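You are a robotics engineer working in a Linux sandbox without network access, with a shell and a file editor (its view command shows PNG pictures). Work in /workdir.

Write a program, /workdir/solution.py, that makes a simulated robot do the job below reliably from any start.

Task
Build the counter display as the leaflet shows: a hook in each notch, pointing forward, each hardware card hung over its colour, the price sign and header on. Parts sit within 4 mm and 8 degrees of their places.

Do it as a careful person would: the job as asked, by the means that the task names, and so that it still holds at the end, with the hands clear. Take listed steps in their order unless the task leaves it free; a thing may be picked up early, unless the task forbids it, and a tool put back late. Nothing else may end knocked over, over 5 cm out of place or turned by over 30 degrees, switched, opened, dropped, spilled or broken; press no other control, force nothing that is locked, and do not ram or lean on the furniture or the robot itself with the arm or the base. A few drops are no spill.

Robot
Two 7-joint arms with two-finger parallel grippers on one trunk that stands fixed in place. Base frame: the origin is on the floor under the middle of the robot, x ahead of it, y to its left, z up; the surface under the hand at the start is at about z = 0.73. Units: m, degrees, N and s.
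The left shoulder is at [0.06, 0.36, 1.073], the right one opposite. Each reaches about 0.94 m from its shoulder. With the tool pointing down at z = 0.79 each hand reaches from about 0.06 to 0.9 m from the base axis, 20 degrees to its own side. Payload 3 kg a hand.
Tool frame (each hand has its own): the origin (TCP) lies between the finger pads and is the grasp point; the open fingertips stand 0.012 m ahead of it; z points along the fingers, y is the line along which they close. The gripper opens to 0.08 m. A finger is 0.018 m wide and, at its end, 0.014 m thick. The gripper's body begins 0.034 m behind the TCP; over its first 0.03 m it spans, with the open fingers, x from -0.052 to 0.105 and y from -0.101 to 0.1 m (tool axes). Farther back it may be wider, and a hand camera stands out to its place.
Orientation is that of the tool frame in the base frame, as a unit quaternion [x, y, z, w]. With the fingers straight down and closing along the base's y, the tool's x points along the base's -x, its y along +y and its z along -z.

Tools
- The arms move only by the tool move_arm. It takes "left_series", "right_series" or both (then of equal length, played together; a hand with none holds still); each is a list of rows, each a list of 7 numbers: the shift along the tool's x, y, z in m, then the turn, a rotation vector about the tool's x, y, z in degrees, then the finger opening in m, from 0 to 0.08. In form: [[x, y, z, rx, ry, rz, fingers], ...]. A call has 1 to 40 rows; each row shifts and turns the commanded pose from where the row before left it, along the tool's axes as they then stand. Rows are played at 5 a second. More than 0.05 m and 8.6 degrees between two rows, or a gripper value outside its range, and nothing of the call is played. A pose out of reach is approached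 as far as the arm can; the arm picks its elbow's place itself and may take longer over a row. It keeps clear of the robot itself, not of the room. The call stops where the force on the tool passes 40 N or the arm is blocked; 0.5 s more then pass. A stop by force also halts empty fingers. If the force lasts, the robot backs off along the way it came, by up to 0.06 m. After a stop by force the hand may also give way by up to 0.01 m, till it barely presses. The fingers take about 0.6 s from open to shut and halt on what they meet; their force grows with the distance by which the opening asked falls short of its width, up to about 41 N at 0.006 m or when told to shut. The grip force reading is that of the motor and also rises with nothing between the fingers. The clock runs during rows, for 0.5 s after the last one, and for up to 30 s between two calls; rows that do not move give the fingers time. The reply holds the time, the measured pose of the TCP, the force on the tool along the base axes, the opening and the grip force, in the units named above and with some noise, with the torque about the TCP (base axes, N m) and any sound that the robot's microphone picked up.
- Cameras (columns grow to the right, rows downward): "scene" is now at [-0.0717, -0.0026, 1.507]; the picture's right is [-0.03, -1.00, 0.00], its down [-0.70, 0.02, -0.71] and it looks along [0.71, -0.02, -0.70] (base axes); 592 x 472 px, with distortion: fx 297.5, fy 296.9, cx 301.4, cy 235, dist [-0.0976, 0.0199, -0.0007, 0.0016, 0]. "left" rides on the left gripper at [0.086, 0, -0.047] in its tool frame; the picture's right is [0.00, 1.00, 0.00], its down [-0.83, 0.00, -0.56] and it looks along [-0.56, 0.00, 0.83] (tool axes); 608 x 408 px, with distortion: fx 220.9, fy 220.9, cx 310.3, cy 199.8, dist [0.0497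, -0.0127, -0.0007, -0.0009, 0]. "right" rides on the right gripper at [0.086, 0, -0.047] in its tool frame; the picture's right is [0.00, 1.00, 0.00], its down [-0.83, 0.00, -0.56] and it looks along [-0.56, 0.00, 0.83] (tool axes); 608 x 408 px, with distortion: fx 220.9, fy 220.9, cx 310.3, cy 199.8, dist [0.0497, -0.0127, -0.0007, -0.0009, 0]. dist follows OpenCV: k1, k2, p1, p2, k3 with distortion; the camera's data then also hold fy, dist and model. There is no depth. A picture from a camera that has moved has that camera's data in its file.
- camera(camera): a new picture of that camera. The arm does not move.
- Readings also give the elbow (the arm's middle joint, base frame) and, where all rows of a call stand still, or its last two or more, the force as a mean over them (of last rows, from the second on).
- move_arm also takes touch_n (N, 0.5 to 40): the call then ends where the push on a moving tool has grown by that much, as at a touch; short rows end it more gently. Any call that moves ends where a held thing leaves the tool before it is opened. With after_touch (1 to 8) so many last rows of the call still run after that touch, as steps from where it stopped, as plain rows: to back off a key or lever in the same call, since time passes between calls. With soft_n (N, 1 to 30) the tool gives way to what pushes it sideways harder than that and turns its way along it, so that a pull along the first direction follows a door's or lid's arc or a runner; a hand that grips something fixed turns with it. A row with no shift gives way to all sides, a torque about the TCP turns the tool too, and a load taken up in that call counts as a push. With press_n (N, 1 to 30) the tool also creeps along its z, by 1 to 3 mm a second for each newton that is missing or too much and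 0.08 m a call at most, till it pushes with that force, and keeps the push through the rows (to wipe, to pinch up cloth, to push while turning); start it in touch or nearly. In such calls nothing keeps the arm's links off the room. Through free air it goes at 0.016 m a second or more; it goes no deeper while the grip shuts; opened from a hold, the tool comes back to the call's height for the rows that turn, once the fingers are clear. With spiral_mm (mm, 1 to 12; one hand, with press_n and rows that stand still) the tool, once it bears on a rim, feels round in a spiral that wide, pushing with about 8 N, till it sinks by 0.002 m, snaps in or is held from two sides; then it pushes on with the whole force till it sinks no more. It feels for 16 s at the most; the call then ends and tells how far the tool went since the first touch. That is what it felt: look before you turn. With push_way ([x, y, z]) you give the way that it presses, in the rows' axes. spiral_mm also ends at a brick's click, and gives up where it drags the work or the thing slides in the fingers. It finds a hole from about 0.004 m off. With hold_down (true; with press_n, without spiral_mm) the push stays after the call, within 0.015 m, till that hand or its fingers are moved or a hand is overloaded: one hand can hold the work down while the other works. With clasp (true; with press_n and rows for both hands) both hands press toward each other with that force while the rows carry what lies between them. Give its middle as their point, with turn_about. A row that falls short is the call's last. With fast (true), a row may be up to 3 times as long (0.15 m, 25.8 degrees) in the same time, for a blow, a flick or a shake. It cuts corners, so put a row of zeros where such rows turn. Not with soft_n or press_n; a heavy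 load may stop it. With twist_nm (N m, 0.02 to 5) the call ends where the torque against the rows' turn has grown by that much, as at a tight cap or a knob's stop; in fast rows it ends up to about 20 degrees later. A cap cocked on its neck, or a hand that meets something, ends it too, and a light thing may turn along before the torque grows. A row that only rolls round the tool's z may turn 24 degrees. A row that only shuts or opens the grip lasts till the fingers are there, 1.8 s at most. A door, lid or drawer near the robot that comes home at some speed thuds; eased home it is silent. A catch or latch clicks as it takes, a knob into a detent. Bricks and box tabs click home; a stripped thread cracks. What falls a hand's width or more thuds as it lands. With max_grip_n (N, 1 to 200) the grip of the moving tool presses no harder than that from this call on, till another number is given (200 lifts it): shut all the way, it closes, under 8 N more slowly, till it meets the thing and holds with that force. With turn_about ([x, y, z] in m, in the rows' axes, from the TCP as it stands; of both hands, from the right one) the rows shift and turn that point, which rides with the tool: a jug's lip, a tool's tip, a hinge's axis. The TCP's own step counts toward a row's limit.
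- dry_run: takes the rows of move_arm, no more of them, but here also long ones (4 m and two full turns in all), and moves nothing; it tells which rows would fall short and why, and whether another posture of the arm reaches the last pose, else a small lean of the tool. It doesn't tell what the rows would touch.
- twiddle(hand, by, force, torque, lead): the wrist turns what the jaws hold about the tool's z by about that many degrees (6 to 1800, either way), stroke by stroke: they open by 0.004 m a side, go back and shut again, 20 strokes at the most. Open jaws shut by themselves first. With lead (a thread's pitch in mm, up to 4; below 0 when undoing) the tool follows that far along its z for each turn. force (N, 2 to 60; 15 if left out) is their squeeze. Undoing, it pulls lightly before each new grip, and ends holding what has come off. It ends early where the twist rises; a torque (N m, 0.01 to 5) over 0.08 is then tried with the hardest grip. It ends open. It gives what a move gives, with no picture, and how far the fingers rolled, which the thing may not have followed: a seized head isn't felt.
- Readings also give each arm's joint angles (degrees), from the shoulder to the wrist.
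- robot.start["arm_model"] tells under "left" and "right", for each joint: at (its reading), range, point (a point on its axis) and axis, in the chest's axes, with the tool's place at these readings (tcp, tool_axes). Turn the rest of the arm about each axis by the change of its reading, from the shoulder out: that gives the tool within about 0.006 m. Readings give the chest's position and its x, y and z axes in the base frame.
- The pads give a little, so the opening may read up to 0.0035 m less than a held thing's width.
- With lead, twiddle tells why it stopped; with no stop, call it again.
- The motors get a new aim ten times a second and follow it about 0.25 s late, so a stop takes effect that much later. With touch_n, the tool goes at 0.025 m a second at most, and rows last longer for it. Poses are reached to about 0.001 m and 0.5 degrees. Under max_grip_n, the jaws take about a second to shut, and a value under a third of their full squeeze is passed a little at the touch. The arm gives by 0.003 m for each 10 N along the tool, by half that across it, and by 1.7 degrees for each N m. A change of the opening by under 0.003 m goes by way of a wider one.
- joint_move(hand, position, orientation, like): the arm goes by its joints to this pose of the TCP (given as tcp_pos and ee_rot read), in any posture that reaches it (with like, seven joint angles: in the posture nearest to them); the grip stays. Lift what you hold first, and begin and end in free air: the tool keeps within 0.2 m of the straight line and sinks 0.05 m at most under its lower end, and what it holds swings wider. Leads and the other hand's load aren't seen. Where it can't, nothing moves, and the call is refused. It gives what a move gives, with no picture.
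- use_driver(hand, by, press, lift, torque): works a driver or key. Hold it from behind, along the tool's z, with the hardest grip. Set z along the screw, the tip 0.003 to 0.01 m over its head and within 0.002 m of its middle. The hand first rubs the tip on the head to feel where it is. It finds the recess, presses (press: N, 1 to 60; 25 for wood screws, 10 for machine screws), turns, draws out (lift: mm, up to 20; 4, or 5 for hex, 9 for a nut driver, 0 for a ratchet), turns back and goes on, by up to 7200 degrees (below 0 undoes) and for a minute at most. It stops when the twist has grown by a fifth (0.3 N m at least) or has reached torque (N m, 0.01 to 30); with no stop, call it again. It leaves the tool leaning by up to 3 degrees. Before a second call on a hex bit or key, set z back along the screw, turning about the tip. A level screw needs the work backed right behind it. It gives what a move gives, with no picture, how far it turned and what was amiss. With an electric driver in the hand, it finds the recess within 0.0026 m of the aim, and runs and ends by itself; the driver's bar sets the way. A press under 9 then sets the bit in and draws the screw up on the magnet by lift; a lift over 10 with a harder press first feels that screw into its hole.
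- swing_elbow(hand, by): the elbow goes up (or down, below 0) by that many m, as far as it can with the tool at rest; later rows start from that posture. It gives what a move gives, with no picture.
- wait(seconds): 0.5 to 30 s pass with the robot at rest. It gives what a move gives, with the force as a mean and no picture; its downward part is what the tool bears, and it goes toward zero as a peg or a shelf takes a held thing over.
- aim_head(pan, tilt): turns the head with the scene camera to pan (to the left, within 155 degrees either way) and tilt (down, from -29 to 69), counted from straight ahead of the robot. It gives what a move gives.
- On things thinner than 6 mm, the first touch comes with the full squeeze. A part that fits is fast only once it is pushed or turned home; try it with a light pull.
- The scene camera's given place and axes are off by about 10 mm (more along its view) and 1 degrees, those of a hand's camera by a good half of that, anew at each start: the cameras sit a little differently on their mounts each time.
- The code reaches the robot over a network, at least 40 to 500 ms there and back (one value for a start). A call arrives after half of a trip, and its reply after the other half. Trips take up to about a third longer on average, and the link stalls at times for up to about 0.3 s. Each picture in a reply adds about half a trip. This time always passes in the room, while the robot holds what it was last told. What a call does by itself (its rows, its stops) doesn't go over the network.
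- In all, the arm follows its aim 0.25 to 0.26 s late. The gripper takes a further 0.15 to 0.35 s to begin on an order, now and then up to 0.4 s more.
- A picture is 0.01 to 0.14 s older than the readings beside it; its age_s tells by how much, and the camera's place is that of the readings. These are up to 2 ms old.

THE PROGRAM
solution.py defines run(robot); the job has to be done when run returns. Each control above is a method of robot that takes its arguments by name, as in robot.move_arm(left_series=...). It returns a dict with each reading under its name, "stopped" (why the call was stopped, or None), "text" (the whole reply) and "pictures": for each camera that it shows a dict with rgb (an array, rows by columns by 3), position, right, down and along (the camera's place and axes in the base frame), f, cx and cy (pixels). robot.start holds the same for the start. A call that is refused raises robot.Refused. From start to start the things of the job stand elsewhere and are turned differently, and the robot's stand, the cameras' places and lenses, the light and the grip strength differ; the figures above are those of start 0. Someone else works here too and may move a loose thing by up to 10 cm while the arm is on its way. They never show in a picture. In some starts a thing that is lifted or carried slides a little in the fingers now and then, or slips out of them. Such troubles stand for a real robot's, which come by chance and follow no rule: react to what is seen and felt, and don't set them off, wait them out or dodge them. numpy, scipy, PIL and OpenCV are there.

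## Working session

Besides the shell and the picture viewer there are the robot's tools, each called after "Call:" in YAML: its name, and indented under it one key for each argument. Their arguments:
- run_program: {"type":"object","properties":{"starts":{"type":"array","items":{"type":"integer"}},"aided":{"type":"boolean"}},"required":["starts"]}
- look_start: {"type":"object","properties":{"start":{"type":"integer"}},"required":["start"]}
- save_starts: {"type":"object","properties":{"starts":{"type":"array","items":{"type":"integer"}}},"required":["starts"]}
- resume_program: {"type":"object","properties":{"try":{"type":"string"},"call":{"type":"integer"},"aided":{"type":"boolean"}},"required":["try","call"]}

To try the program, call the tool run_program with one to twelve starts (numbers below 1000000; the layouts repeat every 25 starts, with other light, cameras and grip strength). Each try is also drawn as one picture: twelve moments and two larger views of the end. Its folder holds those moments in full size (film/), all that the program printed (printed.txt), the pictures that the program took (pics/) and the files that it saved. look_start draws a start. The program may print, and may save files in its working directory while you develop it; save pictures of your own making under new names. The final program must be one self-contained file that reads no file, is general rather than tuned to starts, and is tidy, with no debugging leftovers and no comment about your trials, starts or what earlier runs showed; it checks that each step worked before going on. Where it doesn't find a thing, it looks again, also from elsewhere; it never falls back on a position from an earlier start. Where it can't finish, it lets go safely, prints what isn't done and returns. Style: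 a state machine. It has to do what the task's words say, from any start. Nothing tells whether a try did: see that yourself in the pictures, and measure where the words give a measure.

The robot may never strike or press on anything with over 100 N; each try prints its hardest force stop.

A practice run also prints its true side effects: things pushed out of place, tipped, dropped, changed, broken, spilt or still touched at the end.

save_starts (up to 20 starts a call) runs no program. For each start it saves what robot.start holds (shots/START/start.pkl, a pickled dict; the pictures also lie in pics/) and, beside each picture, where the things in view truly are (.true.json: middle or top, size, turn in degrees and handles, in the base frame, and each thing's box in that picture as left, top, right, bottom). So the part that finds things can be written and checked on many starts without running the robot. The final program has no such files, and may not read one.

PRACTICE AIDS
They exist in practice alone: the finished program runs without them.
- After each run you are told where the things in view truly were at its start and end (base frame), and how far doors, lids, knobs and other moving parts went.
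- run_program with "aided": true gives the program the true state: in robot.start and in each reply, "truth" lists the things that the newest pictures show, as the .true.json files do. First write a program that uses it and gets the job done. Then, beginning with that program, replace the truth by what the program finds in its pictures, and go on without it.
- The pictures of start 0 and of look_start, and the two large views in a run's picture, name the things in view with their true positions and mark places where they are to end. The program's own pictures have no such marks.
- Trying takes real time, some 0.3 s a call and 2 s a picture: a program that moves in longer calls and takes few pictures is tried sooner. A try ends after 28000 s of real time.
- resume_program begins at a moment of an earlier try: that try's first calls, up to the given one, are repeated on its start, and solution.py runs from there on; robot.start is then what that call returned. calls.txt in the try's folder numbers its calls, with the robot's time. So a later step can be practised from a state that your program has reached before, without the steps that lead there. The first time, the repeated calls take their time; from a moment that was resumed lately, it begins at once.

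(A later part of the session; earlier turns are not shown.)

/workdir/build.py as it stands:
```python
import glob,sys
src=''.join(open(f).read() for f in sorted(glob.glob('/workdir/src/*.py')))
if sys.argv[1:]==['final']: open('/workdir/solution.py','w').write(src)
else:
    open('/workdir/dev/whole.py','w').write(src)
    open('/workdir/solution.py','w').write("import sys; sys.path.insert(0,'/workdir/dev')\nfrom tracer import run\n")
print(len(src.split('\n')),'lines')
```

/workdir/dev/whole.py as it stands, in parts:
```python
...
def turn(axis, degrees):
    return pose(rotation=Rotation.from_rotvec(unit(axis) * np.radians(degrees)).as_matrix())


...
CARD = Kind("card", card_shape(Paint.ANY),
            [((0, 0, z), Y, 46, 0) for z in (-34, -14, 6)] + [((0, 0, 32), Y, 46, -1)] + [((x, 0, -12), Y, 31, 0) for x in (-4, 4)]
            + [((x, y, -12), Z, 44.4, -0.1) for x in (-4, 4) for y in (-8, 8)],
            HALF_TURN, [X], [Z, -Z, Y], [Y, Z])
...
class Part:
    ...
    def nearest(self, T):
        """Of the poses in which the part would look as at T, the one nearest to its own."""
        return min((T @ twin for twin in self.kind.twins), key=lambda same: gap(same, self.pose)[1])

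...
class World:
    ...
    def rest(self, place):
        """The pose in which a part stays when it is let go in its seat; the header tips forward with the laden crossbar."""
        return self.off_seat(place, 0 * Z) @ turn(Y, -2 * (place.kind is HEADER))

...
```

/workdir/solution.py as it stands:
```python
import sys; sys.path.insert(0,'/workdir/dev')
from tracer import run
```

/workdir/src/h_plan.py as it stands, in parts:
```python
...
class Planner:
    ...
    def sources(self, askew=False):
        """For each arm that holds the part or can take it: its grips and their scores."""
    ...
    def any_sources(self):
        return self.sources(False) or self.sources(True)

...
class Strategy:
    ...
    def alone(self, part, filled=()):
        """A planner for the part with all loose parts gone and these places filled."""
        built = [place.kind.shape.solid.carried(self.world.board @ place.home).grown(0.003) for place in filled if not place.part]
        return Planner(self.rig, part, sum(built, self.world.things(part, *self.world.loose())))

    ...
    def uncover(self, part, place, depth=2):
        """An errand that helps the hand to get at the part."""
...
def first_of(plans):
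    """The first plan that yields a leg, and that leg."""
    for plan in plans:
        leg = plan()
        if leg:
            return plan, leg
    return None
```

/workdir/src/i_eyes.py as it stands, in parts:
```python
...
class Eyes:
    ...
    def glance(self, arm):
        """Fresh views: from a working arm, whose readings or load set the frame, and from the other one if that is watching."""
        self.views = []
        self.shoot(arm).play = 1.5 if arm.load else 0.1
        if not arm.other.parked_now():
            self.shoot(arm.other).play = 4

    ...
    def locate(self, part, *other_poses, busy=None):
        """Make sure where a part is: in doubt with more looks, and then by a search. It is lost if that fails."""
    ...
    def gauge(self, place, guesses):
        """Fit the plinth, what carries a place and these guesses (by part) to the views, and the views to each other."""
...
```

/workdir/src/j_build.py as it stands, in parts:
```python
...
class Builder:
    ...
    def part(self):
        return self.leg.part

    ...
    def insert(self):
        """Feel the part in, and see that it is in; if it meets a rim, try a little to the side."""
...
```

```bash
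cd /workdir && grep -n "def verify" -A32 src/j_build.py && grep -n "def rescue" -A60 src/h_plan.py
```

```text
260:    def verify(self):
261-        """See that the part has come to rest where it should."""
262-        part, place, let_go = self.part, self.place, self.part.pose
263-        self.eyes.glance(self.arm)
264-        if place:
265-            part.pose = part.nearest(self.world.rest(place))
266-            self.eyes.gauge(place, {})
267-        self.eyes.locate(part, let_go)
268-        if part.pose is None:
269-            raise Trouble(f"the {part.name} is not where it was let go")
270-        if place:
271-            place.tries += 1
272-            well = self.eyes.sits_well(part, place, place.tries < 3)
273-            if not well:
274-                self.eyes.look_at_part(part)
275-                well = self.eyes.sits_well(part, place, place.tries < 3)
276-            if well:
277-                place.fill(part)
278-            else:
279-                print(f"the {part.name} sits badly and is taken again")
280-        if part.kind is HEADER:
281-            self.eyes.update([other.part for other in self.world.places if other.part and other.kind is CARD])
282-        return State.CHOOSE
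283-
284-    def recover(self):
285-        """Get the hands free, with any part set down, and have a fresh look."""
286-        leg, self.inspected = self.leg, False
287-        if leg:
288-            leg.part.misses.append(leg.grip.takes[0])
289-        if leg and leg.arm.load:
290-            if self.place:
291-                self.back_out(self.place.way)
292-            leg.arm.feel(moved(leg.arm.pose, 0.02 * Z))
428:    def rescue(self, place):
429-        """An errand that gets a part away from where it is out of reach, or would be so at its turn."""
430-        for part in filter(self.endangered, self.world.loose()):
431-            errand = first_of([functools.partial(self.clear, part)]) or self.uncover(part, place)
432-            if not errand and not self.alone(part).any_sources():
433-                errand = first_of(functools.partial(plan, part) for plan in (self.rake, self.take_down))
434-            if errand:
435-                return errand
436-        return None
437-
438-    def fill(self, place):
439-        """An errand that brings a part nearer to the place."""
440-        later = self.world.places[self.world.places.index(place):]
441-        parts = self.world.loose() + [other.part for other in later if other.part and other.kind is POST]
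442-        parts = [part for part in parts if place.takes(part)]
443-        for part in parts:
444-            intruders = [other for other in self.in_the_way(place, part) if other not in parts]
445-            if intruders:
446-                return self.unblock(part, [(intruders, Boxes())], place)
447-        parts = [part for part in parts if not self.in_the_way(place, part)]
448-        errands = [first_of([functools.partial(self.send, part, place)]) for part in parts]
449-        if any(errands):
450-            return max(filter(None, errands), key=lambda errand: errand[1].score + 10 * (errand[1].destination.place is place))
451-        return next(filter(None, (self.uncover(part, place) or self.make_way(part, place) for part in parts)), None)
452-
453-    def stir(self, place):
454-        """An errand that shifts a part for the place, in the hope that it will then lie better."""
455-        return first_of(functools.partial(self.rake, part) for part in self.world.loose() if place.takes(part))
456-
457-    def errand(self, place):
458-        """What to do next while this place is due."""
459-        for step in (self.rescue, self.fill, self.stir):
460-            for self.slack in (0.0, 0.003, 0.007):
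461-                errand = step(place)
462-                if errand:
463-                    return errand
464-        return None
465-
466-
467-def first_of(plans):
468-    """The first plan that yields a leg, and that leg."""
469-    for plan in plans:
470-        leg = plan()
471-        if leg:
472-            return plan, leg
473-    return None
```

```bash
cd /workdir && cat dev/t_ver.py | head -80; cat dev/ed.py
```

```text
import sys,glob,re; sys.path.insert(0,'/workdir/dev')
from tracer import *
for f in sys.argv[1:]:
    d=load(f); w=d['b'].world; part=d['part']; place=d['b'].place; T0=part.pose; out=[]
    if not place or len(d['poses'])!=1: continue
    for extra in ([],[part.nearest(w.rest(place))]):
        F=Finder(w,part,d['views']); g=F.follow(*d['poses'],*extra); part.pose=g.pose
        out.append(stats(F,g)+' '+truth_of(part,d['truth'])[:22]); part.pose=T0
    print(f[8:],' || '.join(out),'%.1f'%(1000*part.travel(g.pose)),flush=True)
def sub(f,a,b):
    p='/workdir/'+(f if '/' in f else 'src/'+f); s=open(p).read(); assert s.count(a)==1,(f,a,s.count(a)); open(p,'w').write(s.replace(a,b))
```

```bash
cd /workdir && cp -r src /tmp/src_bak19 && python - <<'E'
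import sys; sys.path.insert(0,'/workdir/dev'); from ed import sub
sub('j_build.py','''        part, place, let_go = self.part, self.place, self.part.pose
        self.eyes.glance(self.arm)
        if place:
            part.pose = part.nearest(self.world.rest(place))
            self.eyes.gauge(place, {})
        self.eyes.locate(part, let_go)
''','''        part, place, guesses = self.part, self.place, [self.part.pose]
        self.eyes.glance(self.arm)
        if place:
            part.pose = part.nearest(self.world.rest(place))
            self.eyes.gauge(place, {})
            guesses.append(part.nearest(self.world.rest(place)))
        self.eyes.locate(part, *guesses)
''')
E
grep -n "def locate" -A28 src/i_eyes.py; grep -n "def any_sources" -B22 -A12 src/h_plan.py; grep -n "def endangered" -A22 src/h_plan.py; grep -n "def clear" -A22 src/h_plan.py;  grep -n "def rake" -A50 src/h_plan.py
```

```text
202:    def locate(self, part, *other_poses, busy=None):
203-        """Make sure where a part is: in doubt with more looks, and then by a search. It is lost if that fails."""
204-        for least in (0.3, 0.1):
205-            if self.confirm(part, *other_poses, least=least):
206-                return
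207-            self.look_at_part(part, busy)
208-        if not self.confirm(part, *other_poses):
209-            self.search(part)
210-
211-    def search(self, part):
212-        """Seek a part all over the views; tells how far the find is to be trusted."""
213-        finder = Finder(self.world, part, self.views)
214-        seats = [self.world.rest(place) for place in self.world.places
215-                 if place.takes(part) and place.carried() and place.part in (None, part)]
216-        guess = finder.search([T for T in (part.pose, part.last_seen) if T is not None][:1] + seats)
217-        if guess:
218-            part.pose = guess.pose
219-        else:
220-            self.world.lose(part)
221-        return finder.certainty(guess)
222-
223-    def seek_lost(self):
224-        """Seek the lost parts; gives the finds that are in doubt."""
225-        return [part for part in self.world.parts if part.pose is None and 0 < self.search(part) < 1]
226-
227-    def inspect(self, part):
228-        """Have a closer look at a part, from two sides, and fit it afresh."""
229-        for _ in range(2):
230-            self.look_at_part(part)
136-        solid = self.part.shape.solid
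137-        poses = np.array([moved(self.part.pose, rise * Z) for rise in np.linspace(0, 0.05, 25)])
138-        gaps = solid.gaps(poses, things, 0.001)
139-        return gaps.min() < min(gaps[0], 0) - 0.0025 or solid.only(solid.paints == Paint.STEEL).gaps(poses[:1], things, 0)[0] < -0.007
140-
141-    def sources(self, askew=False):
142-        """For each arm that holds the part or can take it: its grips and their scores."""
143-        for arm in self.rig.arms:
144-            if arm.load is self.part:
145-                return [(arm, arm.grip, np.zeros(1))]
146-        site, found = site_of(self.world, self.part), []
147-        if self.pinned(self.things):
148-            return []
149-        grips = self.askew() if askew else self.kind.grips
150-        misses = sum(np.abs(grips.takes[:, :3, :3] - miss[:3, :3]).max((1, 2)) < 0.3 for miss in self.part.misses)
151-        merits = np.where(misses < 3, grips.merits - 1.5 * misses, -np.inf)
152-        for arm in self.rig.arms:
153-            good, scores = self.feasible(arm, grips.taking(), self.rate(arm, grips.taking(), site) + merits, site)
154-            if len(good):
155-                found.append((arm, grips.only(good), scores))
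156-        return found
157-
158:    def any_sources(self):
159-        return self.sources(False) or self.sources(True)
160-
161-    def endings(self, sites):
162-        """For each arm and each site, the grips with which it can bring the part there, and their scores."""
163-        grips, found = self.kind.grips, []
164-        for arm, site in itertools.product(self.rig.arms, sites):
165-            good, scores = self.feasible(arm, grips, self.rate(arm, grips, site) + grips.merits, site)
166-            if len(good):
167-                found.append((arm, grips.only(good), scores))
168-        return found
169-
170-    def direct(self, sources, sites):
338:    def endangered(self, part):
339-        """Whether the part will be out of reach when its turn has come."""
340-        T, verdict = self.verdicts.get(part, (None, None))
341-        if T is None or part.miss(T)[0] > 0.003 or part.miss(T)[1] > 3:
342-            verdict = not self.at_its_turn(part).sources()
343-            self.verdicts[part] = part.pose, verdict
344-        return verdict
345-
346-    def in_the_way(self, place, part):
347-        """The loose parts that lie where this one has to pass into the place."""
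348-        poses = sites_at(self.world, place)[0].paths(np.eye(4)[None])[0, 1:]
349-        return [other for other in self.world.loose(part) if part.shape.solid.gaps(poses, other.solid, 0.002).min() < 0]
350-
351-    def send(self, part, place):
352-        """The next leg on a part's way to a place, if need be by way of a like place or of the board."""
353-        planner, sites = self.planner(part), sites_at(self.world, place)
354-        leg = planner.direct(planner.any_sources(), sites)
355-        endings = not leg and planner.any_sources() and planner.endings(sites)
356-        if endings:
357-            leg = planner.aside(endings, [site for other in self.places_for(part) if other is not place and part.kind is POST
358-                                          and not self.in_the_way(other, part) for site in sites_at(self.world, other)])
359-        return leg or endings and planner.into_the_open()
360-
361:    def clear(self, part, shunned=Boxes()):
362-        """The next leg on a part's way to a spot where it can be had at its turn."""
363-        planner, later = self.planner(part), self.at_its_turn(part)
364-        sites = [site for place in self.places_for(part)[:1] for site in sites_at(self.world, place)]
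365-        return planner.any_sources() and (planner.aside(later.endings(sites), (), later, shunned) or planner.into_the_open(shunned))
366-
367-    def hindrances(self, part, T, options):
368-        """For a few of the grips on the part at T: the loose parts in the hand's way, and the room that it needs."""
369-        found = []
370-        for _, grips, scores in options:
371-            for k in distinct(grips, scores, 30):
372-                hand = hand_boxes(grips.spans[k] + 2 * FINGER_SPARE, STANDOFF, 0.005).carried(T @ grips.takes[k])
373-                hand += hand.carried(shift(z=0.04))
374-                others = [other for other in self.world.loose(part) if hand.gaps(np.eye(4)[None], other.solid, 0.002)[0] < 0.001]
375-                found.append((len(others) - 0.1 * scores[k], others, hand))
376-        return [(others, hand) for _, others, hand in sorted(found, key=lambda option: option[0])]
377-
378-    def unblock(self, part, hindrances, place, depth=2):
379-        """An errand that takes one of the hindrances out of the way; `place` is the one that is due."""
380-        tried = set()
381-        for others, hand in hindrances:
382-            for other in others:
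383-                if other not in tried:
413:    def rake(self, part):
414-        """A leg in which the header serves as a rake for a part that lies on the board or the table."""
415-        header = next((other for other in self.world.loose(part) if other.kind is HEADER), None)
416-        if not header or part.rakings >= MOST_RAKINGS or part.middle[2] > self.world.board[2, 3] + 0.04:
417-            return None
418-        planner = self.planner(header)
419-        return next(filter(None, (planner.raking(part, slide) for slide in self.planner(part).slides())), None)
420-
421-    def take_down(self, part):
422-        """A leg that takes the last part off the display again, if this one could be had without the display."""
423-        built = [place.part for place in self.world.places if place.part]
424-        if built and Planner(self.rig, part, self.world.things(*self.world.loose(), *built)).any_sources():
425-            return self.clear(built[-1], part.solid.grown(0.08))
426-        return None
427-
428-    def rescue(self, place):
429-        """An errand that gets a part away from where it is out of reach, or would be so at its turn."""
430-        for part in filter(self.endangered, self.world.loose()):
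431-            errand = first_of([functools.partial(self.clear, part)]) or self.uncover(part, place)
432-            if not errand and not self.alone(part).any_sources():
433-                errand = first_of(functools.partial(plan, part) for plan in (self.rake, self.take_down))
434-            if errand:
435-                return errand
436-        return None
437-
438-    def fill(self, place):
439-        """An errand that brings a part nearer to the place."""
440-        later = self.world.places[self.world.places.index(place):]
441-        parts = self.world.loose() + [other.part for other in later if other.part and other.kind is POST]
442-        parts = [part for part in parts if place.takes(part)]
443-        for part in parts:
444-            intruders = [other for other in self.in_the_way(place, part) if other not in parts]
445-            if intruders:
446-                return self.unblock(part, [(intruders, Boxes())], place)
447-        parts = [part for part in parts if not self.in_the_way(place, part)]
448-        errands = [first_of([functools.partial(self.send, part, place)]) for part in parts]
449-        if any(errands):
450-            return max(filter(None, errands), key=lambda errand: errand[1].score + 10 * (errand[1].destination.place is place))
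451-        return next(filter(None, (self.uncover(part, place) or self.make_way(part, place) for part in parts)), None)
452-
453-    def stir(self, place):
454-        """An errand that shifts a part for the place, in the hope that it will then lie better."""
455-        return first_of(functools.partial(self.rake, part) for part in self.world.loose() if place.takes(part))
456-
457-    def errand(self, place):
458-        """What to do next while this place is due."""
459-        for step in (self.rescue, self.fill, self.stir):
460-            for self.slack in (0.0, 0.003, 0.007):
461-                errand = step(place)
462-                if errand:
463-                    return errand
```

```bash
cd /workdir && grep -n "def alone" -A6 src/h_plan.py; grep -n "def uncover" -A12 src/h_plan.py; grep -n "MOST_RAKINGS" src/*.py; cat dev/t_fall.py
```

```text
326:    def alone(self, part, filled=()):
327-        """A planner for the part with all loose parts gone and these places filled."""
328-        built = [place.kind.shape.solid.carried(self.world.board @ place.home).grown(0.003) for place in filled if not place.part]
329-        return Planner(self.rig, part, sum(built, self.world.things(part, *self.world.loose())))
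330-
331-    def at_its_turn(self, part):
332-        places = self.world.places
393:    def uncover(self, part, place, depth=2):
394-        """An errand that helps the hand to get at the part."""
395-        planner = self.planner(part)
396-        lying_on = [other for other in self.world.loose(part) if planner.pinned(other.solid)]
397-        if lying_on:
398-            return self.unblock(part, [(lying_on, part.solid.grown(0.05))], place, depth)
399-        if not planner.any_sources():
400-            return self.unblock(part, self.hindrances(part, part.pose, self.alone(part).any_sources()), place, depth)
401-        return None
402-
403-    def make_way(self, part, place):
404-        """An errand that gives the hand room at a place: for a grip in which the part can be had now, or else for any."""
405-        planner, sites = self.alone(part), sites_at(self.world, place)
src/h_plan.py:5:MOST_RAKINGS = 7
src/h_plan.py:416:        if not header or part.rakings >= MOST_RAKINGS or part.middle[2] > self.world.board[2, 3] + 0.04:
"""python dev/t_fall.py KIND N seed : drop the due part at random rests and see whether the strategy gets it into its place"""
import sys,glob,copy
sys.path.insert(0,'/workdir/dev')
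from tracer import *
class L(Loader):
    def persistent_load(s,p): return None if p[0]=='view' else Loader.persistent_load(s,p)
word,N,seed=sys.argv[1],int(sys.argv[2]),int(sys.argv[3]); rng=np.random.default_rng(seed)
cands=[]; FAR=os.environ.get('FAR')
for d in glob.glob('/workdir/runs/024_start*')+glob.glob('/workdir/runs/023_start*')+glob.glob('/workdir/runs/017_start*'):
    P=open(d+'/printed.txt').read().split('\n')
    for a,c in zip(P,P[1:]):
        if a.startswith('LEG') and word in a.split(':')[0] and word in a.split(':')[1].split('[')[0] and 'approach' in c:
            cands.append(d+'/state%04d_choose.pk'%int(re.search(r'#(\d+)',c).group(1)))
cands=sorted(f for f in cands if os.path.exists(f))
def settle(w,p,T):
    ob=w.obstacles(p); S=p.shape.solid
    def drop(T):
        zs=np.arange(0.06,-0.03,-0.0005); g=S.gaps(np.array([moved(T,Z*z) for z in zs]),ob,0.001); k=(g<0).argmax()
        return None if k==0 else moved(T,Z*zs[k-1])
    com=p.shape.middle if p.kind not in (HOOK,HEADER) else np.array([-0.008,0,0.012]) if p.kind is HOOK else np.array([0,0,0.0355])
    T=drop(T)
    if T is None: return None
    for it in range(25):
        c=apply(T,com); best=T
        for ax in (T[:3,0],T[:3,1],T[:3,2]):
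            if abs(ax[2])>0.8: continue
            for deg in (-4,4,-1.5,1.5):
                U_=drop(pose(c)@turn(ax,deg)@pose(-c)@T)
                if U_ is not None and apply(U_,com)[2]<apply(best,com)[2]-1e-4: best=U_
        if best is T: break
        T=best
    return T
ok=0
for n in (map(int,sys.argv[4:]) if sys.argv[4:] else range(N)):
    rng=np.random.default_rng([seed,n])
    f=cands[rng.integers(len(cands))]
    l=L(gzip.open(f,'rb')); l.views=[]; b=l.load()['b']; w=b.world; S=b.strategy
    for a in b.rig.arms: b.rig.readings[a.side+'_joint angles']=np.degrees(a.parked)
    place=next(p for p in w.places if not p.part); e=S.errand(place)
    p=e[1].part if e and place.takes(e[1].part) else next(p for p in w.loose() if place.takes(p))
    while True:
        k=rng.integers(len(p.kind.rests)); rest=p.kind.rests[k]
        if p.kind in (HEADER,PRICE) and k!=1: continue
        yaw=rng.uniform(0,360); 
        T=w.board@shift(rng.uniform(-0.17,0.16),rng.uniform(-0.4,0.4)*rng.choice([0.5,1]))@turn(Z,yaw)@rest
        if FAR: T=w.board@shift(rng.uniform(0.2,0.31),rng.uniform(0.1,0.56)*(1 if p.kind is HOOK else -1))@turn(Z,yaw)@(rest if k<(3 if p.kind is HOOK else 1) else p.kind.rests[0])
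        if p.kind in (HEADER,CROSSBAR):
            ax=T[:3,1]; T=pose(T[:3,3])@turn(Z,90-np.degrees(np.arctan2(ax[1],ax[0]))+rng.normal(0,20)+180*rng.integers(2))@pose(-T[:3,3])@T
        T=settle(w,p,T)
        if T is not None and apply(T,p.shape.corners)[:,0].min()>0.515 and apply(T,p.shape.middle)[2]<(0.75 if FAR else 0.79) and abs(T[1,3]-w.board[1,3])<0.57: break
    p.pose=T; p.misses=[]; out=[]; t0=time.time(); desc='%s %s up %s'%(p.name,where(w,p),T[2,:3].round(1))
    for it in range(int(os.environ.get('IT',14))):
        place=next(p for p in w.places if not p.part); e=S.errand(place)
        if not e:
            S.slack=0; P=S.planner(p); out.append('NONE'+' Z %s src %s'%(p.pose[:3,2].round(1),[(a.side,{int(x*1000):int((g.widths==x).sum()) for x in set(g.widths)}) for a,g,_ in P.any_sources()])); break
        leg=e[1]; q=leg.part; d=leg.destination
        if d.catch: out.append('RAKE%s'%(d.way[0][:2]*-1000).round()); d.catch.pose=moved(d.catch.pose,0.012*unit(d.way[0])-d.way[0]); continue
        old=w.place_of(q)
        if old: old.part=None
        out.append('%s w%.0f%s>%s'%('*' if q is p else q.name[:6],leg.grip.widths[0]*1000,'' if leg.grip.firm[0] else '~','place' if d.place else 'spot'))
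        if sys.argv[4:]: print(place.name,q.name,where(w,q),q.pose[2,:3].round(1),out[-1],leg.arm.side,lean(q.pose@leg.grip.takes[0]),'->',(apply(inv(w.board)@d.pose,q.shape.middle)*1000).round(),d.pose[2,:3].round(1),lean(d.pose@leg.grip.poses[0]),'slack',S.slack,flush=True)
        q.pose=d.pose
        if d.place: d.place.part=q
        else:
            R=min(q.kind.stable,key=lambda r:angle(r[2,:3],d.pose[2,:3])) 
            if angle(R[2,:3],d.pose[2,:3])>2: q.pose=settle(w,q,d.pose)
        if w.place_of(p): ok+=1; break
    if not w.place_of(p): W_=Saver(gzip.open('/tmp/fall_%s_%d_%d.pk'%(word,seed,n),'wb',1)); b.eyes.views=[]; b.plan=b.leg=None; W_.dump(dict(b=b)); del W_
    print('%d %s | %s | %.0fs'%(n,desc,'; '.join(out),time.time()-t0),flush=True)
print(word,ok,'of',N)
```

```bash
cd /workdir && python - <<'E'
import sys; sys.path.insert(0,'/workdir/dev'); from ed import sub
sub('h_plan.py','''            errand = first_of([functools.partial(self.clear, part)]) or self.uncover(part, place)
            if not errand and not self.alone(part).any_sources():
''','''            plans = [self.clear]
            if part.kind is CARD and not part.rakings and not self.alone(part).sources():
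                plans.insert(0, self.rake)
            errand = first_of(functools.partial(plan, part) for plan in plans) or self.uncover(part, place)
            if not errand and not self.alone(part).any_sources():
''')
E
grep -n "rakings" src/*.py; grep -n "def raking" -A48 src/h_plan.py; grep -n "def slides" -A32 src/h_plan.py
```

```text
src/f_world.py:17:        self.misses, self.rakings, self.missing = [], 0, False
src/h_plan.py:416:        if not header or part.rakings >= MOST_RAKINGS or part.middle[2] > self.world.board[2, 3] + 0.04:
src/h_plan.py:432:            if part.kind is CARD and not part.rakings and not self.alone(part).sources():
src/j_build.py:243:        site.catch.rakings += 1
291:    def raking(self, catch, slide):
292-        """A leg in which the header's far socket is lowered behind another part and draws it along by the slide."""
293-        sources = [(arm, grips.only(grips.firm), scores[grips.firm]) for arm, grips, scores in self.sources()]
294-        shape, others, back = self.kind.shape, self.world.things(self.part, catch), -unit(slide)
295-        heights = catch.heights()
296-        floor = self.world.board[2, 3] + BOARD.low[2] * (heights.min() < self.world.board[2, 3] - 0.004)
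297-        for beside, roll, slant in itertools.product((0, -0.008, 0.008), (0, -30, 30), sorted(range(-100, 101, 25), key=abs)):
298-            T = frame(0, Z, np.cross(back, Z)) @ turn(Z, slant) @ turn(X, -10) @ turn(Y, roll) @ shift(beside, -POST_Y[1] / 1000)
299-            T = moved(T, (*catch.core[:2], max(floor + 0.002, heights.max() - 0.018) - apply(T, shape.corners)[:, 2].min()))
300-            poses = np.array([moved(T, distance * back) for distance in np.arange(0.09, 0, -0.003)])
301-            touch = poses[(shape.solid.gaps(poses, catch.solid, 0.001) < 0).argmax()]
302-            end, stroke = moved(touch, slide), 0.012 * back - slide
303-            path = np.array([moved(end, share * stroke + rise * Z) for share in np.linspace(0, 1, 6) for rise in (0, 0.03, 0.06)])
304-            if shape.solid.gaps(path, others, 0.01).min() > 0.003 and shape.solid.gaps(path, self.ground, 0.001).min() > 0:
305-                leg = self.direct(sources, [Site(end @ twin, [stroke, stroke + 0.06 * Z], catch=catch) for twin in self.kind.twins])
306-                if leg:
307-                    return leg
308-        return None
309-
310-
311-class Strategy:
312-    """Decides which part to move next and where to: first those that the display would shut in, then the next in order.
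313-
314-    It answers with errands: a function that plans a leg from where the part is, and the leg that it gives now."""
315-
316-    def __init__(self, rig):
317-        self.rig, self.world = rig, rig.world
318-        self.verdicts, self.slack = {}, 0.0
319-
320-    def planner(self, part):
321-        """A planner for things as they stand; the hand may push loose parts aside by the slack."""
322-        loose = self.world.loose(part)
323-        small = [other for other in loose if other.kind in (HOOK, CARD)]
324-        return Planner(self.rig, part, sum((other.solid.grown(-self.slack) for other in small), self.world.things(part, *small)))
325-
326-    def alone(self, part, filled=()):
327-        """A planner for the part with all loose parts gone and these places filled."""
328-        built = [place.kind.shape.solid.carried(self.world.board @ place.home).grown(0.003) for place in filled if not place.part]
329-        return Planner(self.rig, part, sum(built, self.world.things(part, *self.world.loose())))
330-
331-    def at_its_turn(self, part):
332-        places = self.world.places
333-        return self.alone(part, places[:max(k for k, place in enumerate(places) if place.takes(part))])
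334-
335-    def places_for(self, part):
336-        return [place for place in self.world.places if place.takes(part) and not place.part]
337-
338-    def endangered(self, part):
339-        """Whether the part will be out of reach when its turn has come."""
276:    def slides(self):
277-        """Level shifts, the best first, by which the part can be drawn toward open ground.
278-
279-        At the board's edge it swings round till its side lies along that, so only its heart has to stay clear there."""
280-        part, found = self.part, []
281-        heart = Boxes([shift(*part.core[:2], part.heights().min() + 0.005)], [np.median(part.shape.high - part.shape.low) / 2 * (X + Y)])
282-        for degrees in range(0, 360, 15):
283-            ways = np.outer(np.arange(0, 0.101, 0.005), (self.world.board @ turn(Z, degrees))[:3, 0] * (1, 1, 0))
284-            shifts = np.array([pose(way) for way in ways])
285-            room = np.c_[part.solid.gaps(moved(shifts, 0.003 * Z), self.things, 0.001), heart.gaps(shifts, self.ground, 0.001)]
286-            ways = ways[np.logical_and.accumulate((room > np.minimum(room[0], 0) - 0.001).all(1))]
287-            left = self.world.remoteness(part.core + ways) + 0.2 * np.linalg.norm(ways, axis=1)
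288-            found.append((left[0] - left.min(), ways[left.argmin()]))
289-        return [way for gain, way in sorted(found, key=lambda option: -option[0]) if gain > 0.005]
290-
291-    def raking(self, catch, slide):
292-        """A leg in which the header's far socket is lowered behind another part and draws it along by the slide."""
293-        sources = [(arm, grips.only(grips.firm), scores[grips.firm]) for arm, grips, scores in self.sources()]
294-        shape, others, back = self.kind.shape, self.world.things(self.part, catch), -unit(slide)
295-        heights = catch.heights()
296-        floor = self.world.board[2, 3] + BOARD.low[2] * (heights.min() < self.world.board[2, 3] - 0.004)
297-        for beside, roll, slant in itertools.product((0, -0.008, 0.008), (0, -30, 30), sorted(range(-100, 101, 25), key=abs)):
298-            T = frame(0, Z, np.cross(back, Z)) @ turn(Z, slant) @ turn(X, -10) @ turn(Y, roll) @ shift(beside, -POST_Y[1] / 1000)
299-            T = moved(T, (*catch.core[:2], max(floor + 0.002, heights.max() - 0.018) - apply(T, shape.corners)[:, 2].min()))
300-            poses = np.array([moved(T, distance * back) for distance in np.arange(0.09, 0, -0.003)])
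301-            touch = poses[(shape.solid.gaps(poses, catch.solid, 0.001) < 0).argmax()]
302-            end, stroke = moved(touch, slide), 0.012 * back - slide
303-            path = np.array([moved(end, share * stroke + rise * Z) for share in np.linspace(0, 1, 6) for rise in (0, 0.03, 0.06)])
304-            if shape.solid.gaps(path, others, 0.01).min() > 0.003 and shape.solid.gaps(path, self.ground, 0.001).min() > 0:
305-                leg = self.direct(sources, [Site(end @ twin, [stroke, stroke + 0.06 * Z], catch=catch) for twin in self.kind.twins])
306-                if leg:
307-                    return leg
308-        return None
```

```bash
cd /workdir && python - <<'E'
import sys; sys.path.insert(0,'/workdir/dev'); from ed import sub
sub('h_plan.py','''            if part.kind is CARD and not part.rakings and not self.alone(part).sources():
''','''            if part.kind is CARD and part.rakings < 3 and not self.alone(part).sources():
''')
sub('h_plan.py','''        """An errand that gets a part away from where it is out of reach, or would be so at its turn."""
''','''        """An errand that gets a part away from where it is out of reach, or would be so at its turn.

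        A card tends to squirt out of a grip that is askew, so the rake comes before that."""
''')
E
python build.py && cd dev && (FAR=1 timeout 150 python t_fall.py card 10 7 > /tmp/f1.txt 2>&1 & timeout 170 python mock.py 10 0.03 5 > /tmp/m1.txt 2>&1; wait); cat /tmp/f1.txt; tail -5 /tmp/m1.txt; tail -5 ../runs/mock10_5/printed.txt
```

```text
2889 lines
0 blue card [ 287 -386   -3] up [1. 0. 0.] | RAKE[-107.    0.]; * w44~>spot; * w46>place | 3s
1 red card [ 255 -557   -3] up [ 1. -0.  0.] | RAKE[-79.  79.]; * w46>place | 0s
2 yellow card [ 220 -343   -2] up [ 1.   0.  -0.1] | RAKE[-37.   0.]; * w44~>spot; * w46>place | 2s
3 yellow card [ 289 -552   -3] up [ 1. -0. -0.] | RAKE[-79.  79.]; RAKE[-112.    0.]; * w44>spot; * w46>place | 2s
4 yellow card [ 213 -553   -3] up [ 1. -0.  0.] | * w46~>spot; * w46>place | 1s
5 green card [ 273 -371   -3] up [ 1.  0. -0.] | RAKE[-92.   0.]; * w31~>spot; * w46>place | 2s
6 green card [ 297 -275   -3] up [ 1.  0. -0.] | RAKE[-108.  -29.]; RAKE[-16. -16.]; * w44~>spot; * w46>place | 3s
7 red card [ 253 -263   -3] up [ 1. -0.  0.] | RAKE[-71. -41.]; * w31~>spot; * w46>place | 2s
8 blue card [ 200 -380    0] up [ 1.   0.  -0.1] | RAKE[-16. -16.]; * w44~>spot; * w46>place | 2s
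9 red card [ 216 -386   -3] up [ 1. -0.  0.] | * w44~>spot; * w46>place | 2s
card 10 of 10
    follow #497 green card 2v trust 2.3 g/a 2.9 a 2146 e 0.65/615 d 1.2 moved 1.1 0.3 err [ 0.2 -0.6 -0.5] (yaw 0 tilt 0)
  finish #497 t=747
The display is built.
end t=753 real 129 cpu 126 mem 392 calls 499 pics 190 troubles 0
TRUE: all in place
```

```bash
cd /workdir && sed -n 428,444p src/h_plan.py && sed -n 260,272p src/j_build.py && python build.py final && python -m pyflakes solution.py 2>&1 | head; python -c "import ast;ast.parse(open('/workdir/solution.py').read())" && wc -l solution.py && head -30 solution.py && grep -n -i "truth\|tracer\|open(\|pickle" solution.py | head; cp solution.py /tmp/final_v3.py; cp -r src /tmp/src_bak20
```

```text
    def rescue(self, place):
        """An errand that gets a part away from where it is out of reach, or would be so at its turn.

        A card tends to squirt out of a grip that is askew, so the rake comes before that."""
        for part in filter(self.endangered, self.world.loose()):
            plans = [self.clear]
            if part.kind is CARD and part.rakings < 3 and not self.alone(part).sources():
                plans.insert(0, self.rake)
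            errand = first_of(functools.partial(plan, part) for plan in plans) or self.uncover(part, place)
            if not errand and not self.alone(part).any_sources():
                errand = first_of(functools.partial(plan, part) for plan in (self.rake, self.take_down))
            if errand:
                return errand
        return None

    def fill(self, place):
        """An errand that brings a part nearer to the place."""
    def verify(self):
        """See that the part has come to rest where it should."""
        part, place, guesses = self.part, self.place, [self.part.pose]
        self.eyes.glance(self.arm)
        if place:
            part.pose = part.nearest(self.world.rest(place))
            self.eyes.gauge(place, {})
            guesses.append(part.nearest(self.world.rest(place)))
        self.eyes.locate(part, *guesses)
        if part.pose is None:
            raise Trouble(f"the {part.name} is not where it was let go")
        if place:
            place.tries += 1
2889 lines
python3.13: No module named pyflakes
2888 solution.py
import copy
import enum
import functools
import itertools

import cv2
import numpy as np
from scipy.optimize import least_squares
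from scipy.sparse.csgraph import dijkstra
from scipy.spatial import ConvexHull
from scipy.spatial.transform import Rotation

X, Y, Z = np.eye(3)


# ---------------------------------------------------------------- rigid motions

def unit(v):
    v = np.asarray(v, float)
    return v / np.maximum(np.linalg.norm(v, axis=-1, keepdims=True), 1e-12)


def pose(position=(0, 0, 0), rotation=None):
    T = np.eye(4)
    T[:3, 3] = position
    if rotation is not None:
        T[:3, :3] = rotation
    return T


2026:    def into_the_open(self, shunned=Boxes()):
2139:        return leg or endings and planner.into_the_open()
2145:        return planner.any_sources() and (planner.aside(later.endings(sites), (), later, shunned) or planner.into_the_open(shunned))
```

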